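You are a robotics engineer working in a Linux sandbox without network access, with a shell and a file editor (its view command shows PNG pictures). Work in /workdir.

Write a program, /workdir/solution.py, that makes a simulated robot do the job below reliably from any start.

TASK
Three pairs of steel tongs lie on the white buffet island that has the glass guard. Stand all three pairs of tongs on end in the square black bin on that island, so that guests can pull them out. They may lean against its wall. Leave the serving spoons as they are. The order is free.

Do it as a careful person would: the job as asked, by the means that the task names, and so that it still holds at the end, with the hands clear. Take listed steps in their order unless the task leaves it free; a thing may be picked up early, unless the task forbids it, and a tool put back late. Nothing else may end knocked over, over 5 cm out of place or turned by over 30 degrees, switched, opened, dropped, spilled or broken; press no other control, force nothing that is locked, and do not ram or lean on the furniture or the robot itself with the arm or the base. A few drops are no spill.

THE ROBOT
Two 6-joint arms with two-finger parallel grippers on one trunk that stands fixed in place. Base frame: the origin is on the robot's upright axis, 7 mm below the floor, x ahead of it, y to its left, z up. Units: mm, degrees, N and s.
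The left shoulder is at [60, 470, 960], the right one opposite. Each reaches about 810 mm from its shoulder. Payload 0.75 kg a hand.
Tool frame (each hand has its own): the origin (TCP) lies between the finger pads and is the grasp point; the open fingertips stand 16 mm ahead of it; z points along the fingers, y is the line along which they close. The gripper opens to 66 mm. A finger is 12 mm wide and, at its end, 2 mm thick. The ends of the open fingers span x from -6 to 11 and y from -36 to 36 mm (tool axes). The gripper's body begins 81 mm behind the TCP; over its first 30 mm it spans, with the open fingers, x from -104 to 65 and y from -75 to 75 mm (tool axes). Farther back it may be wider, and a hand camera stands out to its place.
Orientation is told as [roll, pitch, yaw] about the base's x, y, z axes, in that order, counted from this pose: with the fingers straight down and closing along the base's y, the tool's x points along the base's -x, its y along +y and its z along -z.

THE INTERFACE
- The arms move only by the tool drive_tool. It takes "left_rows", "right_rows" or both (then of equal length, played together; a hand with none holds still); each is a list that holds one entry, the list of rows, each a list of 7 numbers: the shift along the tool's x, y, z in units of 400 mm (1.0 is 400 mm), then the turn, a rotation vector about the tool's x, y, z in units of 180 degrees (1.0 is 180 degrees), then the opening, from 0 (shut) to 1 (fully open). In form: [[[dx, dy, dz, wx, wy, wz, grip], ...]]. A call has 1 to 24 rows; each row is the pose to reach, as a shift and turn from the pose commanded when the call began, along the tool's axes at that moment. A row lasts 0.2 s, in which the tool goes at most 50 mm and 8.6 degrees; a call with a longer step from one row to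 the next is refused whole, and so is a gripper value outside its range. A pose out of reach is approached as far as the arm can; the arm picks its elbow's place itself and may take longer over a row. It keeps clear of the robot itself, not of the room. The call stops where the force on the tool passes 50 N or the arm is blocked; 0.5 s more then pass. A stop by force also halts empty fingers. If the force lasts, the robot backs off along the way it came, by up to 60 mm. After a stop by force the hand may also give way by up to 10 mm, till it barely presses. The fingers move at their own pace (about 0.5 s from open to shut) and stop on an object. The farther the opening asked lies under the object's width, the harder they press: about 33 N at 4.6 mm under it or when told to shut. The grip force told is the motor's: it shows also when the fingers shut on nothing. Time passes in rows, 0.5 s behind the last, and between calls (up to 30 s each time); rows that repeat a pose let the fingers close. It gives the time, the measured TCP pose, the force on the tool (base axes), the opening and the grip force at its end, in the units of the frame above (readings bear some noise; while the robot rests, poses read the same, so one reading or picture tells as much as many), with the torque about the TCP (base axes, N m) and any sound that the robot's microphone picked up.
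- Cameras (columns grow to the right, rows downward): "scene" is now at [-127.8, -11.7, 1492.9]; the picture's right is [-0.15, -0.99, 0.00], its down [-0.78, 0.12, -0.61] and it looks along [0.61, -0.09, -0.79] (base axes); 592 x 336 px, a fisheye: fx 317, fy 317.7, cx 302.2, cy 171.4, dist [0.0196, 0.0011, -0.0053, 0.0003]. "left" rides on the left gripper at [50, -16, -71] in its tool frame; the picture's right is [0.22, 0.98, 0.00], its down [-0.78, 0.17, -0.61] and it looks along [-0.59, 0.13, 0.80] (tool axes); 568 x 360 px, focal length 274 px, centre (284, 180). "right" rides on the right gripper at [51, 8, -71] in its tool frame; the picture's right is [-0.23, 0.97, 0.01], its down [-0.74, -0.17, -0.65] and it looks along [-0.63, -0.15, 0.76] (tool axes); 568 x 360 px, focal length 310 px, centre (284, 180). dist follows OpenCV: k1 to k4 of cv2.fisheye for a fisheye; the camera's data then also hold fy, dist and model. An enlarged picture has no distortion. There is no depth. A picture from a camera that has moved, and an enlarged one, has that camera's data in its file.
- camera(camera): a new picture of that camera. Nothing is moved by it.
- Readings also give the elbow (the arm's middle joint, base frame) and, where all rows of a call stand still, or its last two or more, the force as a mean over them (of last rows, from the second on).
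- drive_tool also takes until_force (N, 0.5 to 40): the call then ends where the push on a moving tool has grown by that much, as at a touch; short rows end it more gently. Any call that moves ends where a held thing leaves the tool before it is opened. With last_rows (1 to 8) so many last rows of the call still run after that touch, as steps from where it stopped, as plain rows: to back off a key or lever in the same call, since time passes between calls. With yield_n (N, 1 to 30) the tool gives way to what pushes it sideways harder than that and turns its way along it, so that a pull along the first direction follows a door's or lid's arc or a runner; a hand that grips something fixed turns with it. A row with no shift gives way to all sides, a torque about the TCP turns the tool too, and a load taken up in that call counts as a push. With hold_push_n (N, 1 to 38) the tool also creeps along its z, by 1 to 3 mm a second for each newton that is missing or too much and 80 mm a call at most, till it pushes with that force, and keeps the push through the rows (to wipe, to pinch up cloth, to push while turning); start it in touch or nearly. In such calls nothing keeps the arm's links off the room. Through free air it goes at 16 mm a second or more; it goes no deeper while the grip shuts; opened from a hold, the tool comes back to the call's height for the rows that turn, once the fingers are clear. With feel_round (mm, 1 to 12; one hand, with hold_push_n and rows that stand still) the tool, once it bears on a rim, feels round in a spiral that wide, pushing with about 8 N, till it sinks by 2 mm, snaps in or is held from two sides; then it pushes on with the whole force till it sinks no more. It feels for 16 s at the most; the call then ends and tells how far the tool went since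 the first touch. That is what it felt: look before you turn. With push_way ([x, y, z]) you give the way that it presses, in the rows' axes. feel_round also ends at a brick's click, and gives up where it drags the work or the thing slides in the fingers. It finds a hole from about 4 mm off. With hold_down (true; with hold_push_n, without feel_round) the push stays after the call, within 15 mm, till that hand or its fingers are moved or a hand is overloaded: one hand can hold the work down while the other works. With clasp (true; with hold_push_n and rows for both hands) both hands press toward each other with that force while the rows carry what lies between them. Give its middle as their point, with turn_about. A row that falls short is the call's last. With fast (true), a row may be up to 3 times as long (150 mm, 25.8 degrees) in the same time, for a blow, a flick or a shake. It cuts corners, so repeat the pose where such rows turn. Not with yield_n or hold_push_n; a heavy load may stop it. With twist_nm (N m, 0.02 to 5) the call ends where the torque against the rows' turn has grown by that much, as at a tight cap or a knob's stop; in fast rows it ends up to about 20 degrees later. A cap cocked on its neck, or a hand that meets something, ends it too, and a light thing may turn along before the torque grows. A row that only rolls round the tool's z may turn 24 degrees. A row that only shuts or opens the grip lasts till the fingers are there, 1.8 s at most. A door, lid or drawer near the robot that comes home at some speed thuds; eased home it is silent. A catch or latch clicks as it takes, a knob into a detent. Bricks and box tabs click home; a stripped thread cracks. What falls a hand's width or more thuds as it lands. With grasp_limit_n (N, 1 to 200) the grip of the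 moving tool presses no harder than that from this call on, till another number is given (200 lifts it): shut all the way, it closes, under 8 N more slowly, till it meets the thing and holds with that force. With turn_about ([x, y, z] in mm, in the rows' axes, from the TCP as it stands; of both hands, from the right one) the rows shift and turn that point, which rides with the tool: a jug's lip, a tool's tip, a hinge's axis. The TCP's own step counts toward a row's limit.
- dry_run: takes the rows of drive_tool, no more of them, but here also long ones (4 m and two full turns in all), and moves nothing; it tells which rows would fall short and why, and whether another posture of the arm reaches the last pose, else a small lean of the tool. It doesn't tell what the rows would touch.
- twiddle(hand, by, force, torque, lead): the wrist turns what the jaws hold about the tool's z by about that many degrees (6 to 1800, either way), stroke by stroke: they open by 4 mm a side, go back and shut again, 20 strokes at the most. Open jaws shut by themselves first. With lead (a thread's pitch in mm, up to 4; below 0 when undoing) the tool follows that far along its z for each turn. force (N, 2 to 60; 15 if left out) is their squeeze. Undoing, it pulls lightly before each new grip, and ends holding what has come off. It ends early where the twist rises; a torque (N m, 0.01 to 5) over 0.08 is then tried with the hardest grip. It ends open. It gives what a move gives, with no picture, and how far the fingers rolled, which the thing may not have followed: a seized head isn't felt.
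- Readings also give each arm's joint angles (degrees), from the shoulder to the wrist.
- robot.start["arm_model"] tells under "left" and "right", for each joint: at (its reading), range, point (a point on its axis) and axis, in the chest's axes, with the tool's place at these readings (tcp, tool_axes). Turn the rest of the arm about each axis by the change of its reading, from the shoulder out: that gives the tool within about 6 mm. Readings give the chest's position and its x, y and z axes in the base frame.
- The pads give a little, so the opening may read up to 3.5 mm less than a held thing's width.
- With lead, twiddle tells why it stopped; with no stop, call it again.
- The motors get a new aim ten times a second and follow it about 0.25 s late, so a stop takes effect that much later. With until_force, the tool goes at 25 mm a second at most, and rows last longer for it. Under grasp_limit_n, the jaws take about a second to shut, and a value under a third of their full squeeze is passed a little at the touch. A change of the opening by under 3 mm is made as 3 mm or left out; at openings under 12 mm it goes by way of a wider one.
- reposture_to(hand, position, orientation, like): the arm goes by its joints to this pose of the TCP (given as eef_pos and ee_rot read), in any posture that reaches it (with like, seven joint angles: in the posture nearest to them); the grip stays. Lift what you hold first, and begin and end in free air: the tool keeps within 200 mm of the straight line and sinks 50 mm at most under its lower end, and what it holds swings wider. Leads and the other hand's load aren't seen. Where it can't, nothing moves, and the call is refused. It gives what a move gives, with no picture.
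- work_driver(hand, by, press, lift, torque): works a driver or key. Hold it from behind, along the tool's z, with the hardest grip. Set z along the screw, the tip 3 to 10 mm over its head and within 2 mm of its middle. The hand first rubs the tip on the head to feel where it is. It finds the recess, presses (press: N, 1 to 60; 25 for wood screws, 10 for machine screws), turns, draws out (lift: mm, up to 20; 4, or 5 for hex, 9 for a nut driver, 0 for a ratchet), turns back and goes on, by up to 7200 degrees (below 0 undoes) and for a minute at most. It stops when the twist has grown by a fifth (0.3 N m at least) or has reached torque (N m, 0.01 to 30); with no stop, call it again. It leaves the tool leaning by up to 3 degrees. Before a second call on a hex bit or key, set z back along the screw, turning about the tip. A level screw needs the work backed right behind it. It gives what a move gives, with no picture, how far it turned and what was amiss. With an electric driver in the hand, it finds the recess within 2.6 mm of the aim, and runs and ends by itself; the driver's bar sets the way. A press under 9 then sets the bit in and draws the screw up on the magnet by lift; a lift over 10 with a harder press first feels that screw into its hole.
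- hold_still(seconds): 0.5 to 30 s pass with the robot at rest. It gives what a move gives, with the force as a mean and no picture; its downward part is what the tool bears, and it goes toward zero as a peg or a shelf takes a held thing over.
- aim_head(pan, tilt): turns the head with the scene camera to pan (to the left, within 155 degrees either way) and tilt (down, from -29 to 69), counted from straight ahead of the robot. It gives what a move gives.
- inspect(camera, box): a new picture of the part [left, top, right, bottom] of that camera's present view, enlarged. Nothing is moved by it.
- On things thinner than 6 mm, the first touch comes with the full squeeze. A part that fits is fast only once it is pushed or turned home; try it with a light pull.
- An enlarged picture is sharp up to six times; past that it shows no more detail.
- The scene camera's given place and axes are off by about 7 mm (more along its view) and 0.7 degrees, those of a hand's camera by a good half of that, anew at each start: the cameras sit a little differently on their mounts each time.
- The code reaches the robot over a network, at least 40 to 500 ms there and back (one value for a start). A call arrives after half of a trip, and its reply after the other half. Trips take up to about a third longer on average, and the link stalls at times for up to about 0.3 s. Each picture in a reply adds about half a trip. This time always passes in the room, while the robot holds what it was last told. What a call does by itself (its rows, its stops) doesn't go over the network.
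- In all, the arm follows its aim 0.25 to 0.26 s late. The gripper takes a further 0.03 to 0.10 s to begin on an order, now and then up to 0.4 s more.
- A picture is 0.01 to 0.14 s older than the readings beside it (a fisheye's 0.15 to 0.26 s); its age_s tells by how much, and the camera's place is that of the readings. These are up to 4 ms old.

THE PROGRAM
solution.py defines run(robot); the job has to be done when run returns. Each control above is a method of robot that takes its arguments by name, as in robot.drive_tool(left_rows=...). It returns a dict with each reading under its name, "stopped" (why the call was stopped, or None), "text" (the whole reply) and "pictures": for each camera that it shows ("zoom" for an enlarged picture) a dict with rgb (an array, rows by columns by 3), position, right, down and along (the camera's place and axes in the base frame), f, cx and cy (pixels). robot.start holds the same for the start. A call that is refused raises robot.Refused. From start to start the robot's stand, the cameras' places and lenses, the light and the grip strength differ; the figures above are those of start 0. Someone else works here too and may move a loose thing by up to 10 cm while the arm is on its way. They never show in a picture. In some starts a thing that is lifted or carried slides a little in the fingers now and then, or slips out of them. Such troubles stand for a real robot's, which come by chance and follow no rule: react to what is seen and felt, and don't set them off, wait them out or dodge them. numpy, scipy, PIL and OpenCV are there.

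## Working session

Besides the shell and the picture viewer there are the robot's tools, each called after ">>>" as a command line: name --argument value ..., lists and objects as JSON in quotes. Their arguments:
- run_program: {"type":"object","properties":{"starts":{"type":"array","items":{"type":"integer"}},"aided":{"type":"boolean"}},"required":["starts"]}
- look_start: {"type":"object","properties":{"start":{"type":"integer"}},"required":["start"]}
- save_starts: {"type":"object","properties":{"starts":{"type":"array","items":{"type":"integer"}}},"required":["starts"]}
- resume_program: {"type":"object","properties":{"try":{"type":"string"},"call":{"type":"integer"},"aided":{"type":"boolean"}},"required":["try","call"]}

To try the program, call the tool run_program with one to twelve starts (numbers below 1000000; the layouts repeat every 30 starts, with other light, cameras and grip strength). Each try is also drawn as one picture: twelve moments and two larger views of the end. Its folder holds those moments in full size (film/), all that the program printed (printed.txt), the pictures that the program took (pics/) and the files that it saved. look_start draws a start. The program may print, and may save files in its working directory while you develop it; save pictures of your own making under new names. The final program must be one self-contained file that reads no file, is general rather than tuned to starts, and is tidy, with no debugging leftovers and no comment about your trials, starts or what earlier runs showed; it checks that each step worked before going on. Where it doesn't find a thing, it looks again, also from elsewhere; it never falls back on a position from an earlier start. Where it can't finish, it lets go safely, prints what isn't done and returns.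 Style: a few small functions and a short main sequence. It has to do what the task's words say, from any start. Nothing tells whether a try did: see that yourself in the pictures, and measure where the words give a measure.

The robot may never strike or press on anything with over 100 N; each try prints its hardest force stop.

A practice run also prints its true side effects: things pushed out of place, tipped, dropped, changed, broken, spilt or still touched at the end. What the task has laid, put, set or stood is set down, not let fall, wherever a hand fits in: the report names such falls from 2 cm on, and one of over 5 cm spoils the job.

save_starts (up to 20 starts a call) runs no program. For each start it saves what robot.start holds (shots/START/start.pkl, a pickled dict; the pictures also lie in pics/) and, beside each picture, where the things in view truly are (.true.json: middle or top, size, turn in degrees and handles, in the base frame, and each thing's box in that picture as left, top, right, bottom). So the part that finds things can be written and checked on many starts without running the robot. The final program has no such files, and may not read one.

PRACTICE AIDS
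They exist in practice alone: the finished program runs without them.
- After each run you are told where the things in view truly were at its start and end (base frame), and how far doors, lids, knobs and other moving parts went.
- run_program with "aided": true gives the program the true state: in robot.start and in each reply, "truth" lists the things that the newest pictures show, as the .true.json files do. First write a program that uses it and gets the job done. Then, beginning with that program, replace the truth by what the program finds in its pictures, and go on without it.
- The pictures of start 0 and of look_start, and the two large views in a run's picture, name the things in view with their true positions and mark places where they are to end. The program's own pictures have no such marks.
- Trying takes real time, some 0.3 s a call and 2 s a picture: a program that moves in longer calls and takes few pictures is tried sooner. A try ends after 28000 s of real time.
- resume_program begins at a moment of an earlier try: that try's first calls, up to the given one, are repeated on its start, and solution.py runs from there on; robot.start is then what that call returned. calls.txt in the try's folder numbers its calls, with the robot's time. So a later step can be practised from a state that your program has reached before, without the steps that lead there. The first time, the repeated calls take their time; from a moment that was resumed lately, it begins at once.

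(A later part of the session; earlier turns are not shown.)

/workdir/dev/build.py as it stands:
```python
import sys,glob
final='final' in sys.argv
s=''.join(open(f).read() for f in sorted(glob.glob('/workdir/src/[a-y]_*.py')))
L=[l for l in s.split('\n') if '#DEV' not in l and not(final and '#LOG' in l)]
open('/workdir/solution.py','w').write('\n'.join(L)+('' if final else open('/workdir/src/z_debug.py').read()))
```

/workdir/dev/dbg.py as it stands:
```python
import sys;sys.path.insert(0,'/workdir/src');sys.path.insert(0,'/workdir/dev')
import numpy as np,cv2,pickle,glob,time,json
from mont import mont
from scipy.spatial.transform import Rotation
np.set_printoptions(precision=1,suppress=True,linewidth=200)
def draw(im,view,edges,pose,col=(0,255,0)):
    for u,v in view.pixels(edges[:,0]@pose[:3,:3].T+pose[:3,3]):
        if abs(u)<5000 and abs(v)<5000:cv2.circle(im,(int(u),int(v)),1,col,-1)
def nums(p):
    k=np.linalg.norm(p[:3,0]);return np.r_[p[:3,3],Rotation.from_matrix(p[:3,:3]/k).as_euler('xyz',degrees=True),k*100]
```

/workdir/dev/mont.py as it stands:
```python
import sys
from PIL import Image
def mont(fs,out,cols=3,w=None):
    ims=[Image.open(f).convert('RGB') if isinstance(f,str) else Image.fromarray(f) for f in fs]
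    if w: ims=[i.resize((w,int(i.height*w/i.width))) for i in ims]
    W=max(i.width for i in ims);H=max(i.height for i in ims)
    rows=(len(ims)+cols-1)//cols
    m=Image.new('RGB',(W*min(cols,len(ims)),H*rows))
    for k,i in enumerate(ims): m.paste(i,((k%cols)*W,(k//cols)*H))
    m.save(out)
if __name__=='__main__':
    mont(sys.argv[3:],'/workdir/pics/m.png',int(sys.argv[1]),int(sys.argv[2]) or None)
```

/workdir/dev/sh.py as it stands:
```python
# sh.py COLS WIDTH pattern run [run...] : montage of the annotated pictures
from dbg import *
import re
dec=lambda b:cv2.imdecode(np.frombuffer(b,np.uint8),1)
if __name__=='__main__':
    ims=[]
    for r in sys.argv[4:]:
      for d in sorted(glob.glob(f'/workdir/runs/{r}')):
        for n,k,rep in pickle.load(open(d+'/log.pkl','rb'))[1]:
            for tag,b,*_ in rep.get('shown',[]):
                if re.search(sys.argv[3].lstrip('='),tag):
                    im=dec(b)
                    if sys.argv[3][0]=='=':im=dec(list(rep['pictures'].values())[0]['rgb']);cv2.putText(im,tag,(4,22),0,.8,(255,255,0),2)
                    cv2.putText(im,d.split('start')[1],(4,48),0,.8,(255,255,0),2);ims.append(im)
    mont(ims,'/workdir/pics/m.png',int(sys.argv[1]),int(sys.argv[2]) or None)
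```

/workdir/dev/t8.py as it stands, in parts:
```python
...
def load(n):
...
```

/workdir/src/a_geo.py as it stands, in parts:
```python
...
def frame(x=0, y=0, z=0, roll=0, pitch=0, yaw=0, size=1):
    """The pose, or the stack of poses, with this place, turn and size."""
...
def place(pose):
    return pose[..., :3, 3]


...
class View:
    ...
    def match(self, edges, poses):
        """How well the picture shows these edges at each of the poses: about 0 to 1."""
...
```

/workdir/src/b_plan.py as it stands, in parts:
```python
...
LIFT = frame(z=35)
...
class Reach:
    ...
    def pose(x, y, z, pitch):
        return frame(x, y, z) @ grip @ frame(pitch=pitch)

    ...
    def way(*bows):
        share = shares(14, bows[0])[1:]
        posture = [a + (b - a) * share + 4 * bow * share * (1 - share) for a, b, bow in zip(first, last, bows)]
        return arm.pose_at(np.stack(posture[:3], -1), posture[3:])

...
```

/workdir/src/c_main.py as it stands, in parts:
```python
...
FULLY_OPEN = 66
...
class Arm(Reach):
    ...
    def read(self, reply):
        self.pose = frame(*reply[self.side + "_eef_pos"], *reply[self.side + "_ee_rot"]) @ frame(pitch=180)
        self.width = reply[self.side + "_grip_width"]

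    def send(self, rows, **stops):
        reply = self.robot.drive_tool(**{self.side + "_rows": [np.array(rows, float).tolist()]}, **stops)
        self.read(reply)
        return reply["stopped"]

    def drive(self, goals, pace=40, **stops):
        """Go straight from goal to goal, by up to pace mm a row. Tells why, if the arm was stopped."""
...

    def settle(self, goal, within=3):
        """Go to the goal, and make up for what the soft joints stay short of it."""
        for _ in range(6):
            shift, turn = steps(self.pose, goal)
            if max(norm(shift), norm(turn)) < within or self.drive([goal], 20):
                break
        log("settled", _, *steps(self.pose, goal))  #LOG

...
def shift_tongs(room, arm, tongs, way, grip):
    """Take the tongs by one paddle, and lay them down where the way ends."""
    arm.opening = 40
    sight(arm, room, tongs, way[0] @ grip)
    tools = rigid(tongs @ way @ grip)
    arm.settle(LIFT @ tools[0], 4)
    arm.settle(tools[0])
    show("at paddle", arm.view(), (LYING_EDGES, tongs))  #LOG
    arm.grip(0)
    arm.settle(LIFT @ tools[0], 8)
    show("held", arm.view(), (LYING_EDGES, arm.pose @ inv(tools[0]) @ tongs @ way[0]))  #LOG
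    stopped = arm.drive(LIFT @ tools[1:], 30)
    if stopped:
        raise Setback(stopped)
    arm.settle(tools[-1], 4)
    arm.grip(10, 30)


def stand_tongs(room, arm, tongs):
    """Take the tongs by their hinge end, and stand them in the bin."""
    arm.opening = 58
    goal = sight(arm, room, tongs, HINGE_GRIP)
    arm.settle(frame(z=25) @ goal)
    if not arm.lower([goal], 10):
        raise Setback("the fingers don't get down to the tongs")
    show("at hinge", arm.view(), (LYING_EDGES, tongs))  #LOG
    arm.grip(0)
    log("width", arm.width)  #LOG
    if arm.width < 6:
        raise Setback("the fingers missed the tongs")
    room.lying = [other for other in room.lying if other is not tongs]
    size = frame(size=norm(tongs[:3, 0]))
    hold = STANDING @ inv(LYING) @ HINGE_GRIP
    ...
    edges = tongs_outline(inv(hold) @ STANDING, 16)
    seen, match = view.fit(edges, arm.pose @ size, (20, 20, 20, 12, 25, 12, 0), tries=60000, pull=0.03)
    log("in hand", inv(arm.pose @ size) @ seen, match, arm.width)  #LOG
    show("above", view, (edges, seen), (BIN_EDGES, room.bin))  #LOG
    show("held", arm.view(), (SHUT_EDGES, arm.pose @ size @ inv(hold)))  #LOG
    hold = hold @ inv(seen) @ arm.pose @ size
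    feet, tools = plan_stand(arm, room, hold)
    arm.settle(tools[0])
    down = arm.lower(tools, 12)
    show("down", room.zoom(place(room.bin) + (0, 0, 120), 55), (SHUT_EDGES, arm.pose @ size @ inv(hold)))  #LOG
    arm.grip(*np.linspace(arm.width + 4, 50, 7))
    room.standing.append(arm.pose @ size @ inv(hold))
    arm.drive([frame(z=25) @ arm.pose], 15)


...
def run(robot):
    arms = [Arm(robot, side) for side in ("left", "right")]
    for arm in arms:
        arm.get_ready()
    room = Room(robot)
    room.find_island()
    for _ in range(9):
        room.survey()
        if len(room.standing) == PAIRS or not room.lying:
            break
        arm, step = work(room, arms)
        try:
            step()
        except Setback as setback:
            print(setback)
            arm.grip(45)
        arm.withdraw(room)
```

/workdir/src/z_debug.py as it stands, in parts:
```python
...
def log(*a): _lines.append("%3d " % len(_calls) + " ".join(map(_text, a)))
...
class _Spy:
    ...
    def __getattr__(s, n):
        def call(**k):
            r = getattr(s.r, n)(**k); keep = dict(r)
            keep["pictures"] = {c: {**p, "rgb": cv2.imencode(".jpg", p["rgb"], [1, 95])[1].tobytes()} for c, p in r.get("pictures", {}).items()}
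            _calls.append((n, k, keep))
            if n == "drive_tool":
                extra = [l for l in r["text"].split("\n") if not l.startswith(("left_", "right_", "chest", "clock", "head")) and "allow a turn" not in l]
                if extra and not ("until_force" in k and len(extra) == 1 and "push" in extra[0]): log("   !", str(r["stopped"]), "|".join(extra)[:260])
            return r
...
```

```bash
cd /workdir && head -62 runs/009_start1/out.txt; python3 dev/sh.py 3 568 '0[0-3]._(si|at|he|su)' 009_start1
```

```text
  2 fingers left [-5 -4 2] 0.77
  4 fingers right [3 2 -3] 0.74
  7 island [227 163 911 0 0 -41 100] 0.65 bin [549 1 900 0 0 145 100] 0.40
  8 bin [535 -1 911 0 0 146 99] 0.36
  8 lying [217 200 0 0 0 179 99] 0.77
  8 lying [167 89 0 0 0 -180 100] 0.65
  8 lying [325 280 0 0 0 180 97] 0.60
  8 direct -203
  8 direct -423
  8 direct -622
  8 shift plan left [0 1 51 1 91 -47 -85 1] [25 16]
  8 shift plan right [0 40 42 43 63 25 -35 0] [5 2]
  8 travel [0 0 0 0 -4 0] 29
  9 settled 0.00 [-5 -1 -2] [1 0 0]
 10 sight [-2 -2 -4 -5 1 -4 100] 0.70
 10 offset [-2 0 -7]
 15 settled 5 [-2 -2 0] [0 0 0]
 17 settled 2 [0 0 1] [0 0 0]
 21 settled 2 [-1 0 -2] [0 -1 0]
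 25 settled 2 [-1 -1 1] [0 0 0]
 27 travel [0 0 0 0 -3 0] 27
 30 bin [533 1 903 0 0 140 99] 0.36
 30 lying [217 200 0 0 0 179 99] 0.78
 30 lying [79 136 0 0 0 97 101] 0.60
 30 lying [325 280 0 0 0 180 98] 0.59
 30 direct 20
 30 travel [0 0 0 0 0 0] 29
 33 settled 1.00 [-1 3 0] [0 0 1]
 34 sight [2 -2 9 5 1 -3 100] 0.67
 34 offset [6 0 3]
 36 settled 2 [-2 0 0] [0 0 0]
 37    ! stopped in row 3 (right hand): the force on the tool changed by as much as was asked; the commanded pose now lies on the row's line, as far along as the tool got stopped in row 3 (right hand): the force on the tool changed by as much as was asked; the commanded pose now lies on the row's line, as far along as the tool got
 37 lowered [1 0 25]
 38    ! stopped in row 4 (right hand): the force on the tool changed by as much as was asked; the commanded pose now lies on the row's line, as far along as the tool got stopped in row 4 (right hand): the force on the tool changed by as much as was asked; the commanded pose now lies on the row's line, as far along as the tool got
 38 lowered [1 0 29]
 39    ! stopped in row 4 (right hand): the force on the tool changed by as much as was asked; the commanded pose now lies on the row's line, as far along as the tool got stopped in row 4 (right hand): the force on the tool changed by as much as was asked; the commanded pose now lies on the row's line, as far along as the tool got
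 39 lowered [1 0 32]
 41 travel [0 0 0 0 0 0] 27
 44 bin [542 1 914 0 0 141 99] 0.35
 44 lying [216 200 0 0 0 180 99] 0.79
 44 lying [325 279 0 0 0 180 98] 0.60
 44 lying [79 136 0 0 0 97 101] 0.59
 44 direct 17
 44 travel [0 0 0 0 0 0] 29
 47 settled 1.00 [-2 1 -3] [0 0 0]
 48 sight [-2 5 2 5 0 -3 100] 0.65
 48 offset [6 -2 6]
 50 settled 2 [0 1 0] [0 0 0]
 51    ! stopped in row 3 (right hand): the force on the tool changed by as much as was asked; the commanded pose now lies on the row's line, as far along as the tool got stopped in row 3 (right hand): the force on the tool changed by as much as was asked; the commanded pose now lies on the row's line, as far along as the tool got
 51 lowered [0 0 27]
 52    ! stopped in row 3 (right hand): the force on the tool changed by as much as was asked; the commanded pose now lies on the row's line, as far along as the tool got stopped in row 3 (right hand): the force on the tool changed by as much as was asked; the commanded pose now lies on the row's line, as far along as the tool got
 52 lowered [0 -1 29]
 53    ! stopped in row 5 (right hand): the force on the tool changed by as much as was asked; the commanded pose now lies on the row's line, as far along as the tool got stopped in row 5 (right hand): the force on the tool changed by as much as was asked; the commanded pose now lies on the row's line, as far along as the tool got
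 53 lowered [1 0 28]
 55 travel [0 0 0 0 0 0] 27
 58 bin [542 0 916 0 0 141 99] 0.37
 58 lying [216 199 0 0 0 180 99] 0.78
 58 lying [325 279 0 0 0 180 98] 0.60
 58 lying [79 136 0 0 0 97 101] 0.59
 58 direct 17
 58 travel [0 0 0 0 0 0] 29
 61 settled 1.00 [-1 2 -1] [0 0 0]
```

View /workdir/pics/m.png

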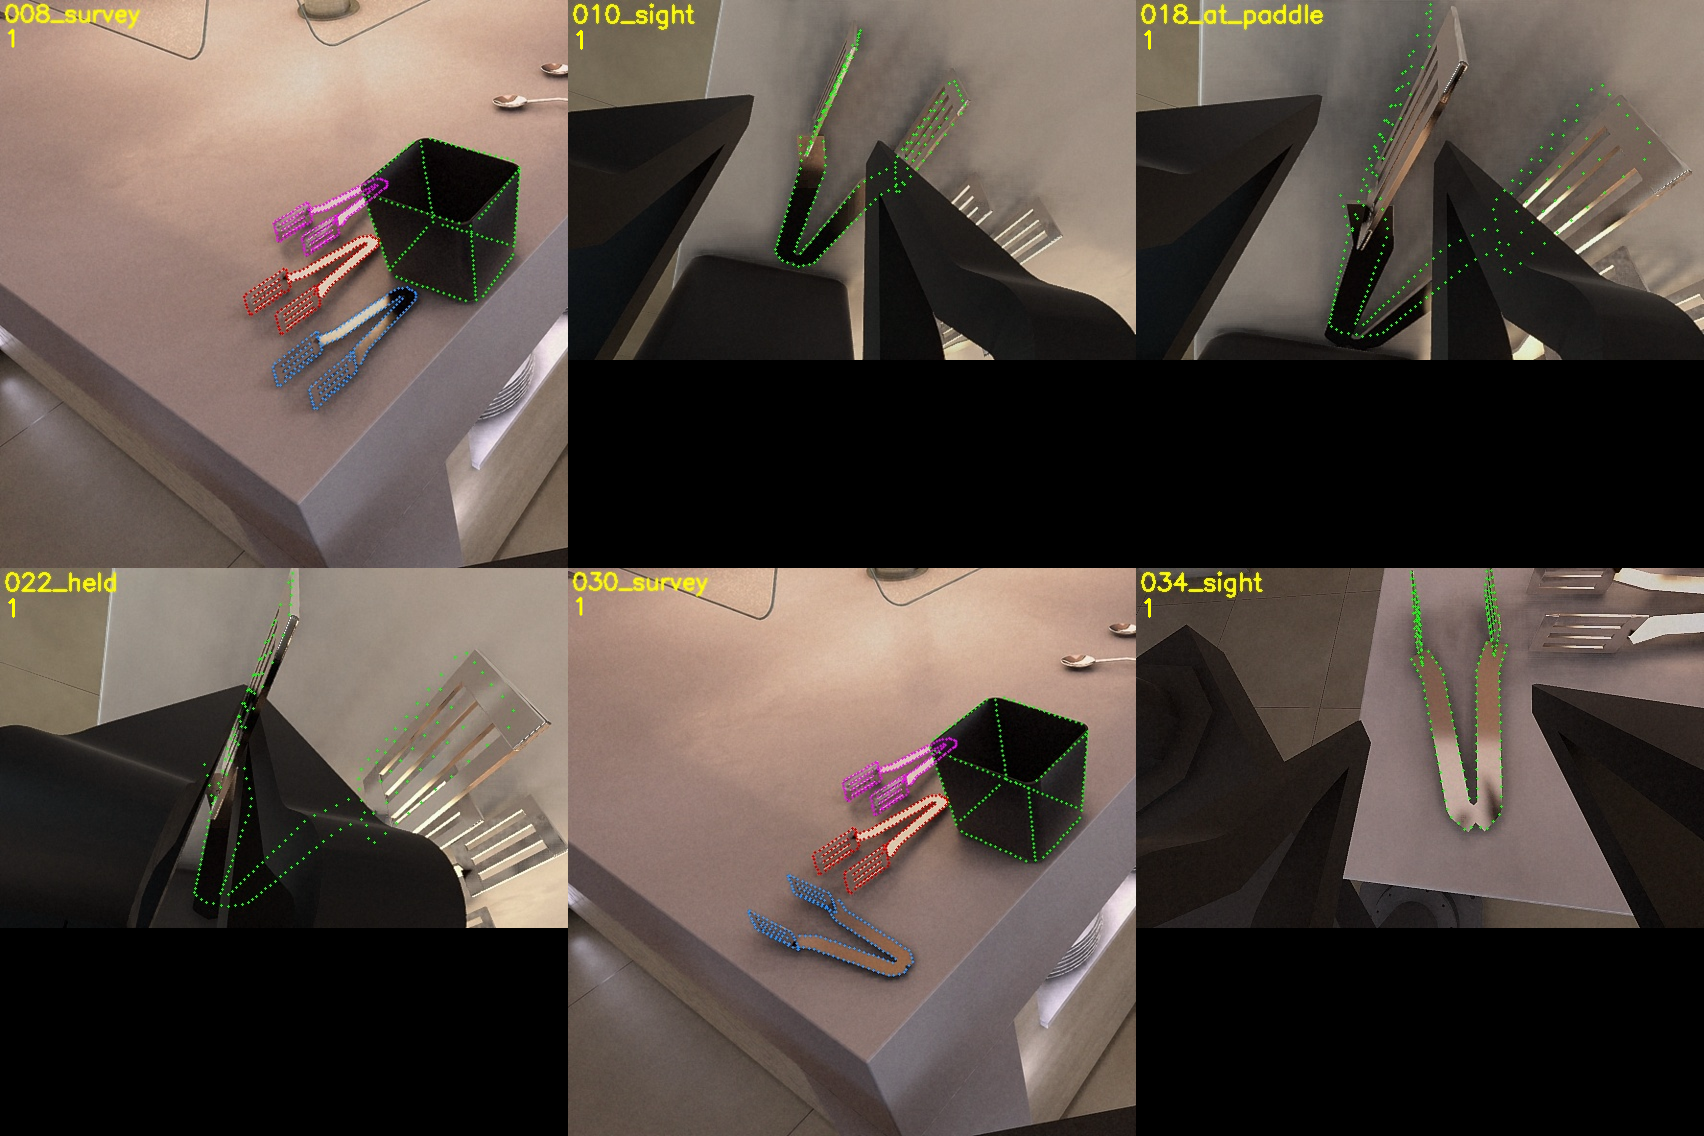

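```bash
cd /workdir && cat > dev/calls.py <<'E'
from dbg import *
st,C=pickle.load(open(f'/workdir/runs/{sys.argv[1]}/log.pkl','rb'))
for i in range(int(sys.argv[2]),int(sys.argv[3])+1):
    n,k,r=C[i-1]
    if n!='drive_tool':
        print(i,n,*[(t['name'][:8],t['centre'],t.get('tilt'),t.get('now')) for t in r.get('truth',[]) if 'tongs' in t['name'] and len(sys.argv)>4]);continue
    h='left' if 'left_rows' in k else 'right';rows=np.array(k[h+'_rows'][0]);R=Rotation.from_euler('xyz',r[h+'_ee_rot'],degrees=True).as_matrix()@np.diag([-1,1,-1])
    print(i,h[0],r['clock'],len(rows),'cmd',R@rows[-1,:3]*400,'pos',r[h+'_eef_pos'],'F',r[h+'_ft_force'],'w',r[h+'_grip_width'],np.round(r[h+'_joint angles'])[[0,1,3,4,5,6]].astype(int),(r['stopped'] or '')[:18])
E
python3 dev/calls.py 009_start1 9 40;python3 dev/calls.py 009_start1 47 53
```

```text
9 l 15.8 13 cmd [-177.6 -282.3 -157.5] pos [338.9, 140.5, 1007.4] F [-10.2, 13.5, -5.0] w 40.0 [50 15 81 -1 85  9] 
10 camera
11 l 17.8 3 cmd [ 15.9 -11.6 -40.7] pos [355.6, 124.3, 968.6] F [-10.4, 10.4, -0.7] w 40.0 [50 20 81 -1 79  9] 
12 l 18.8 1 cmd [-0.9  5.2 -2.1] pos [357.6, 127.2, 963.7] F [5.7, -7.6, 3.8] w 40.0 [49 20 81 -1 78  8] 
13 l 19.7 1 cmd [-2.9  2.3  2.8] pos [354.5, 130.8, 958.3] F [11.2, -14.9, 3.0] w 40.0 [49 20 82 -1 78  8] 
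14 l 20.7 1 cmd [ 0.1 -1.2  8.2] pos [353.8, 131.5, 961.3] F [6.4, -6.7, -2.8] w 40.0 [49 19 82 -1 78  8] 
15 l 21.8 1 cmd [ 0.8 -2.   5.2] pos [354.6, 132.1, 966.2] F [0.3, -0.6, -7.8] w 40.0 [49 19 82 -1 79  8] 
16 l 23.0 2 cmd [  1.1  -3.9 -34.6] pos [358.1, 126.2, 952.4] F [3.0, -3.5, 5.6] w 40.0 [49 19 85 -1 73  8] 
17 l 24.2 2 cmd [ -4.1   3.9 -20.7] pos [354.9, 129.2, 932.5] F [3.0, -2.4, 6.6] w 40.0 [49 21 86 -1 72  9] 
18 camera
19 l 26.0 2 cmd [0. 0. 0.] pos [354.8, 129.0, 930.7] F [-3.9, 5.5, 2.5] w 2.2 [50 21 86 -1 72  9] 
20 l 27.2 2 cmd [ 0.8 -0.6 35.8] pos [352.0, 132.3, 945.8] F [-1.6, 1.4, -9.6] w 2.2 [49 21 83 -1 78  8] 
21 l 28.4 2 cmd [ 2.2 -2.3 20.8] pos [354.1, 130.3, 964.1] F [-0.4, 1.4, -9.1] w 2.2 [50 19 82 -1 79  8] 
22 camera
23 l 32.8 16 cmd [139.7 -11.5   1.9] pos [376.5, 266.8, 972.0] F [-3.5, 1.3, -7.8] w 2.2 [ 32   5 101   2  73 -95] 
24 l 34.1 3 cmd [  1.5   2.  -40.6] pos [380.3, 267.1, 944.4] F [2.8, -1.0, 6.2] w 2.2 [ 32   6 104   1  67 -95] 
25 l 35.1 1 cmd [ -3.    1.7 -13. ] pos [378.9, 269.2, 932.2] F [2.8, -1.3, 5.7] w 2.2 [ 32   8 105   0  67 -95] 
26 l 37.3 3 cmd [0. 0. 0.] pos [379.0, 269.2, 931.9] F [-0.9, 0.8, -0.6] w 30.1 [ 32   8 105   0  67 -95] 
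27 l 39.3 6 cmd [ 3.2 -1.8 79.9] pos [377.7, 270.4, 994.9] F [-0.7, 0.0, -7.8] w 30.1 [ 32   6  95   0  81 -95] 
28 l 44.7 22 cmd [-148.1 -114.1  133.8] pos [302.8, 438.6, 1135.6] F [0.0, -1.2, -9.5] w 30.1 [  6 -20  96   1 103 -16] 
29 l 46.5 4 cmd [-26.8  24.1  24.8] pos [287.8, 473.0, 1159.8] F [2.0, 0.6, -5.6] w 30.1 [ -2 -22  93   2 109  -2] 
30 inspect
31 r 53.7 22 cmd [-157.2 -199.3 -204.9] pos [325.5, -170.3, 1042.6] F [-8.3, -12.0, -5.6] w 58.0 [ 54  -4 100 -13  66 -85] 
32 r 57.8 17 cmd [-228.1   77.1 -207.4] pos [328.9, 145.3, 1005.0] F [-7.8, -21.5, -2.1] w 58.0 [  70   35   63  -22   33 -153] 
33 r 58.8 1 cmd [3.1 4.5 9.6] pos [329.7, 152.0, 1015.2] F [-7.2, -19.2, -1.7] w 58.0 [  70   36   61  -21   32 -155] 
34 camera
35 r 61.0 4 cmd [ -3.4 -11.9 -62.1] pos [341.1, 151.8, 955.2] F [-12.7, -28.6, -3.9] w 58.0 [  67   46   47   -6   48 -162] 
36 r 62.0 1 cmd [-0.7 -1.9 -2.3] pos [341.2, 151.4, 954.0] F [-4.8, -12.3, -0.5] w 58.0 [  67   46   46   -6   49 -162] 
37 r 63.4 15 cmd [ -0.8  -1.9 -56.1] pos [341.1, 149.9, 952.7] F [-9.9, -23.6, -5.7] w 58.0 [  67   46   46   -6   50 -162] stopped in row 3 (
38 r 64.9 15 cmd [ -0.5   0.2 -54.8] pos [341.9, 150.0, 957.1] F [-9.3, -22.9, -4.8] w 58.0 [  67   46   46   -7   50 -162] stopped in row 4 (
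39 r 66.4 16 cmd [ -1.4  -0.4 -59.2] pos [341.7, 149.6, 959.7] F [-10.4, -24.8, -5.5] w 58.0 [  67   46   45   -7   51 -162] stopped in row 4 (
40 r 68.0 2 cmd [0. 0. 0.] pos [340.7, 150.6, 965.8] F [-3.7, -10.0, 0.8] w 45.0 [  67   46   44   -6   52 -162] 
47 r 91.2 1 cmd [-7.6  3.7  3.3] pos [341.0, 153.7, 1020.4] F [3.8, 10.1, 5.6] w 58.0 [  69   36   60  -20   32 -156] 
48 camera
49 r 93.4 4 cmd [-15.4 -15.8 -61.9] pos [335.6, 149.3, 955.2] F [-12.1, -27.2, -4.6] w 58.0 [  67   44   51   -7   46 -162] 
50 r 94.5 1 cmd [ 4.4 -1.  -0.3] pos [338.8, 149.0, 955.1] F [-12.3, -27.9, -3.4] w 58.0 [  67   45   49   -7   47 -161] 
51 r 95.9 15 cmd [  1.2  -0.8 -55.2] pos [339.9, 148.4, 957.3] F [-9.9, -23.6, -5.3] w 58.0 [  67   45   49   -7   48 -161] stopped in row 3 (
52 r 97.1 15 cmd [  0.1  -0.5 -57.4] pos [340.1, 147.8, 958.8] F [-7.9, -18.9, -5.5] w 58.0 [  67   45   48   -7   48 -162] stopped in row 3 (
53 r 98.9 16 cmd [  0.2   1.1 -58.9] pos [341.1, 148.8, 957.8] F [-4.1, -9.6, -2.3] w 58.0 [  67   45   48   -7   48 -162] stopped in row 5 (
```

```bash
cd /workdir && cat > dev/ed.py <<'E'
import glob,re
def sub(a,b,n=1):
    hits=[(f,open(f).read()) for f in sorted(glob.glob('/workdir/src/*.py'))];hits=[(f,s) for f,s in hits if a in s]
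    assert sum(s.count(a) for f,s in hits)==n or(n==0 and hits),(a,[(f,s.count(a)) for f,s in hits])
    for f,s in hits:open(f,'w').write(s.replace(a,b))
def put(text,name=None):
    "replace the def that text begins with (or the named one)"
    text=text.strip('\n');m=re.match(r'( *)def (\w+)',name or text);ind,nm=m.groups();c=0
    for f in sorted(glob.glob('/workdir/src/[a-y]*.py')):
        s=open(f).read();m=re.search(r'^%sdef %s\(.*\n(?:\n*%s .*\n)*'%(ind,nm,ind),s,re.M)
        if m:open(f,'w').write(s[:m.start()]+(text+'\n'+s[m.end():] if text else s[m.end():].lstrip('\n')));c+=1
    assert c==1,(nm,c)
E
cd dev && python3 - <<'E'
from ed import *
put('''
    def lower(self, way):
        """Go down the way, unless something is in it. The joints' friction reads as a push, so try twice."""
        for limit in (13, 19):
            rest = [pose for pose in way if pose[2, 3] < self.pose[2, 3] - 2]
            if not self.drive(rest, 5, until_force=float(np.clip(limit - self.force[2], 5, 40))):
                break
            log("lowered", place(self.pose) - place(way[-1]), self.force)  #LOG

    def touch_down(self):
        """Creep down till the tool bears lightly on what is under it."""
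        self.send([[0] * 6 + [self.opening / FULLY_OPEN]] * 4, hold_push_n=3, push_way=(-self.pose[2, :3]).tolist())
''')
sub('''        self.width = reply[self.side + "_grip_width"]''','''        self.width, self.force = reply[self.side + "_grip_width"], reply[self.side + "_ft_force"]''')
sub('''    if not arm.lower([goal], 10):
''','''    arm.touch_down()
    log("touched", place(arm.pose) - place(goal), arm.force)  #LOG
    if arm.pose[2, 3] > goal[2, 3] + 14:
''')
sub('''    down = arm.lower(tools, 12)
''','''    arm.lower(tools)
    arm.touch_down()
    log("touched", place(arm.pose) - place(tools[-1]), arm.force)  #LOG
''')
sub('''log("   !", str(r["stopped"]), "|".join(extra)[:260])''','''log("   !", "S" if r["stopped"] else "-", "|".join(extra)[:260].replace("the force on the tool changed by as much as was asked; the commanded pose now lies on the row's line, as far along as the tool got", "until_force"))''')
sub("for _ in range(9):","for _ in range(7):")
E
python3 build.py
```

```text
(no output)
```

>>> run_program --starts '[1]' --aided true

```text
start 1: the program ran to its end; ended at 225 s after 105 calls; force stops 0; side effects: none; picture: runs/010_start1/film.png
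truly, at the start (base frame, mm): pastry tongs middle [399.0, 108.0, 925.0], turned 48.0 degrees; left peel bin middle [533.0, 6.0, 979.0], turned -38.0 degrees; pastry tongs middle [509.0, 157.0, 925.0], turned 48.0 degrees; pastry tongs middle [644.0, 144.0, 925.0], turned 48.0 degrees; tongs arm middle [412.0, 150.0, 926.0], turned to -0.0 degrees (shut 0.0, open 16.0); tongs arm middle [522.0, 199.0, 926.0], turned to -0.0 degrees (shut 0.0, open 16.0)
truly, at the end (base frame, mm): pastry tongs middle [359.0, 223.0, 925.0], turned -34.0 degrees; left peel bin middle [533.0, 6.0, 979.0], turned -38.0 degrees; pastry tongs middle [509.0, 157.0, 925.0], turned 48.0 degrees; pastry tongs middle [644.0, 144.0, 925.0], turned 48.0 degrees; tongs arm middle [403.0, 216.0, 926.0], turned to -0.0 degrees (shut 0.0, open 16.0); tongs arm middle [522.0, 199.0, 926.0], turned to -0.0 degrees (shut 0.0, open 16.0)
truly, parts that move: tongs arm turns from 0 (shut) to 16 (open) degrees: -0 at the start, -0 to -0 on the way, -0 at the end; tongs arm turns from 0 (shut) to 16 (open) degrees: -0 at the start, -0 to -0 on the way, -0 at the end; tongs arm turns from 0 (shut) to 16 (open) degrees: -0 at the start, -0 to -0 on the way, -0 at the end; tongs arm turns from 0 (shut) to 16 (open) degrees: -0 at the start, -0 to -0 on the way, -0 at the end; tongs arm turns from 0 (shut) to 16 (open) degrees: -0 at the start, -0 to -0 on the way, -0 at the end; tongs arm turns from 0 (shut) to 16 (open) degrees: -0 at the start, -0 to -0 on the way, -0 at the end; tongs arm turns from 0 (shut) to 16 (open) degrees: -0 at the start, -0 to -0 on the way, -0 at the end; tongs arm turns from 0 (shut) to 16 (open) degrees: -0 at the start, -0 to -0 on the way, -0 at the end
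the fingers don't get down to the tongs
the fingers don't get down to the tongs
the fingers don't get down to the tongs
the fingers don't get down to the tongs
the fingers don't get down to the tongs
the fingers don't get down to the tongs
```

```bash
cd /workdir && grep -E "touched|!|sight|offset" runs/010_start1/out.txt | head -14; python3 dev/calls.py 010_start1 33 41
```

```text
 10 sight [-3 -2 -5 -5 1 -4 100] 0.66
 10 offset [-3 -1 -9]
 35 sight [2 -2 11 6 1 -3 100] 0.70
 35 offset [7 -2 5]
 42 touched [-1 1 25] [12 29 2]
 51 sight [-2 7 -3 4 2 -3 100] 0.67
 51 offset [5 1 4]
 54 touched [1 3 17] [2 8 6]
 63 sight [-4 4 -3 4 1 -3 100] 0.66
 63 offset [4 0 3]
 66 touched [1 3 19] [2 7 7]
 75 sight [-1 3 1 5 -1 -3 100] 0.66
 75 offset [4 -4 3]
 78 touched [3 2 21] [3 6 8]
33 r 57.3 17 cmd [-226.    75.9 -208.3] pos [329.2, 142.6, 1004.2] F [-8.1, -21.9, -2.4] w 58.0 [  70   35   64  -22   32 -153] 
34 r 58.3 1 cmd [2.8 5.  9.8] pos [328.9, 150.3, 1015.2] F [-9.2, -23.8, -3.8] w 58.0 [  70   35   62  -20   32 -155] 
35 camera
36 r 60.6 4 cmd [ -1.9 -12.4 -61.1] pos [343.1, 149.9, 955.3] F [-14.1, -28.9, -3.8] w 58.0 [  66   46   47   -5   48 -163] 
37 r 61.6 1 cmd [-1.2 -3.  -1. ] pos [343.1, 148.5, 951.4] F [-1.4, -3.7, -0.1] w 58.0 [  66   46   47   -5   48 -163] 
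38 r 62.6 1 cmd [-1.1 -1.5  2.9] pos [342.4, 146.3, 945.2] F [10.3, 21.5, 3.6] w 58.0 [  66   46   48   -5   48 -163] 
39 r 63.6 1 cmd [-0.5  0.6  9.1] pos [341.5, 146.0, 940.6] F [13.5, 33.2, 0.7] w 58.0 [  66   46   50   -5   47 -163] 
40 r 64.6 1 cmd [ 0.4  0.9 13.7] pos [341.1, 145.1, 950.5] F [0.5, -1.4, -8.9] w 58.0 [  66   45   50   -5   48 -162] 
41 r 65.5 1 cmd [0.8 1.8 3.8] pos [340.6, 146.5, 956.3] F [-0.8, -4.6, -8.7] w 58.0 [  66   45   49   -5   48 -163] 
```

```bash
cd /workdir/dev && python3 calls.py 010_start1 42 43; python3 - <<'E'
from ed import *
put('''
    def touch_down(self):
        """Creep down till the tool bears lightly on what is under it."""
        for rows in (16, 6, 6, 6, 6):
            height = self.pose[2, 3]
            self.send([[0] * 6 + [self.opening / FULLY_OPEN]] * rows, hold_push_n=3, push_way=(-self.pose[2, :3]).tolist())
            log("creep", height - self.pose[2, 3], self.force)  #LOG
            if rows < 16 and height - self.pose[2, 3] < 2:
                break
''')
sub("arm.settle(frame(z=25) @ goal)","arm.settle(frame(z=22) @ goal, 5)")
sub("arm.settle(LIFT @ tools[0], 4)","arm.settle(LIFT @ tools[0], 7)")
sub("def settle(self, goal, within=3)","def settle(self, goal, within=4)")
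E
python3 build.py
```

```text
42 r 67.1 4 cmd [0. 0. 0.] pos [341.0, 148.3, 954.0] F [12.0, 28.7, 2.5] w 58.0 [  66   45   49   -5   47 -163] 
43 r 68.3 2 cmd [0. 0. 0.] pos [341.9, 148.2, 951.9] F [11.2, 25.6, 0.1] w 45.0 [  66   45   50   -5   46 -163] 
```

>>> run_program --starts '[1]' --aided true

```text
start 1: the program ran to its end; ended at 282 s after 151 calls; force stops 0; side effects: none; picture: runs/011_start1/film.png
truly, at the start (base frame, mm): pastry tongs middle [399.0, 108.0, 925.0], turned 48.0 degrees; left peel bin middle [533.0, 6.0, 979.0], turned -38.0 degrees; pastry tongs middle [509.0, 157.0, 925.0], turned 48.0 degrees; pastry tongs middle [644.0, 144.0, 925.0], turned 48.0 degrees; tongs arm middle [412.0, 150.0, 926.0], turned to -0.0 degrees (shut 0.0, open 16.0); tongs arm middle [522.0, 199.0, 926.0], turned to -0.0 degrees (shut 0.0, open 16.0)
truly, at the end (base frame, mm): pastry tongs middle [574.0, -14.0, 1004.0], turned 142.0 degrees; left peel bin middle [533.0, 6.0, 979.0], turned -38.0 degrees; pastry tongs middle [536.0, 8.0, 1004.0], turned 146.0 degrees; pastry tongs middle [518.0, -15.0, 1004.0], turned 146.0 degrees
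truly, parts that move: tongs arm turns from 0 (shut) to 16 (open) degrees: -0 at the start, -0 to -0 on the way, -0 at the end; tongs arm turns from 0 (shut) to 16 (open) degrees: -0 at the start, -0 to -0 on the way, -0 at the end; tongs arm turns from 0 (shut) to 16 (open) degrees: -0 at the start, -0 to -0 on the way, -0 at the end; tongs arm turns from 0 (shut) to 16 (open) degrees: -0 at the start, -0 to -0 on the way, -0 at the end; tongs arm turns from 0 (shut) to 16 (open) degrees: -0 at the start, -0 to -0 on the way, -0 at the end; tongs arm turns from 0 (shut) to 16 (open) degrees: -0 at the start, -0 to -0 on the way, -0 at the end; tongs arm turns from 0 (shut) to 16 (open) degrees: -0 at the start, -0 to -0 on the way, -0 at the end; tongs arm turns from 0 (shut) to 16 (open) degrees: -0 at the start, -0 to -0 on the way, -0 at the end
```

```bash
cd /workdir && grep -vE "direct|lying|settled|travel| bin|offset" runs/011_start1/out.txt | cut -c1-200; python3 dev/sh.py 4 480 'above|down|(06|10|11|15)._survey' 011_start1; cp pics/m.png pics/m1.png;  python3 dev/sh.py 4 480 'hinge|held' 011_start1
```

```text
  2 fingers left [-5 -4 2] 0.76
  4 fingers right [3 2 -3] 0.74
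  8 shift plan left [-1 0 62 0 62 -26 -57 1] [24 14]
  8 shift plan right [0 40 42 43 63 26 -35 0] [6 2]
 10 sight [-1 -1 -2 -5 0 -3 100] 0.69
 28 sight [7 0 15 2 3 -2 100] 0.52
 30 creep 28 [-4 -11 5]
 31 creep 0.00 [-7 -13 5]
 31 touched [1 6 -4] [-7 -13 5]
 33    ! - heard: thud
 33 width 17
 35 stand plan right [4 -32 0 -1 14 0] 7
 38 in hand [-20 4 12 5 2 -6 100] 0.45 17
 39 stand plan right [-4 -27 1 -6 13 0] 5
 41    ! S stopped in row 12 (right hand): until_force
 41 lowered [-15 -12 95] [3 4 1]
 42    ! S stopped in row 6 (right hand): until_force
 42 lowered [-13 -12 77] [-12 -11 -10]
 43 creep 66 [24 24 9]
 44 creep 16 [24 23 6]
 45 creep 8 [19 20 7]
 46 creep 0.40 [18 17 9]
 46 touched [-10 -10 -14] [18 17 9]
 52 shift plan left [-1 0 61 7 97 69 -64 -2] [25 18]
 52 shift plan right [-1 40 42 -14 -1 147 -15 1] [-107 -67]
 54 sight [-4 8 -12 0 -1 -2 100] 0.62
 72 sight [1 3 8 3 -1 -2 100] 0.64
 75 creep 20 [0 -2 6]
 76 creep 0.00 [0 -3 6]
 76 touched [-1 2 -3] [0 -3 6]
 78    ! - heard: thud
 78 width 18
 80 stand plan right [-2 -3 0 1 7 0] 5
 84 in hand [-9 1 4 4 0 -5 100] 0.42 18
 85 stand plan right [-3 -4 0 1 6 0] 5
 87    ! S stopped in row 3 (right hand): until_force
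 87 lowered [-7 -5 136] [-11 -11 -14]
 88    ! S stopped in row 3 (right hand): until_force
 88 lowered [-9 -6 137] [-23 -22 -19]
 89 creep 73 [22 23 10]
 90 creep 2 [19 19 12]
 91 creep 0.00 [18 18 12]
 91 touched [-4 -1 62] [18 18 12]
 97 shift plan left [0 9 61 24 155 128 -94 -2] [23 20]
 99 sight [-1 3 -10 -1 1 -3 100] 0.67
122 sight [-4 -5 5 3 0 -3 100] 0.66
125 creep 20 [-6 -11 6]
126 creep 0.00 [4 7 11]
126 touched [2 3 -1] [4 7 11]
128    ! - heard: thud
128 width 19
130 stand plan right [-2 26 0 0 3 5] 10
135 in hand [-2 -1 1 4 -2 -1 100] 0.45 18
136 stand plan right [-5 26 0 0 3 7] 11
139    ! S stopped in row 2 (right hand): until_force
139 lowered [-11 -6 151] [-15 -14 -19]
140    ! S stopped in row 3 (right hand): until_force
140 lowered [-7 -4 133] [-18 -19 -18]
141 creep 68 [22 21 11]
142 creep 18 [20 22 8]
143 creep 17 [20 20 7]
144 creep 16 [19 19 5]
145 creep 11 [16 18 7]
145 touched [-4 2 3] [16 18 7]
```

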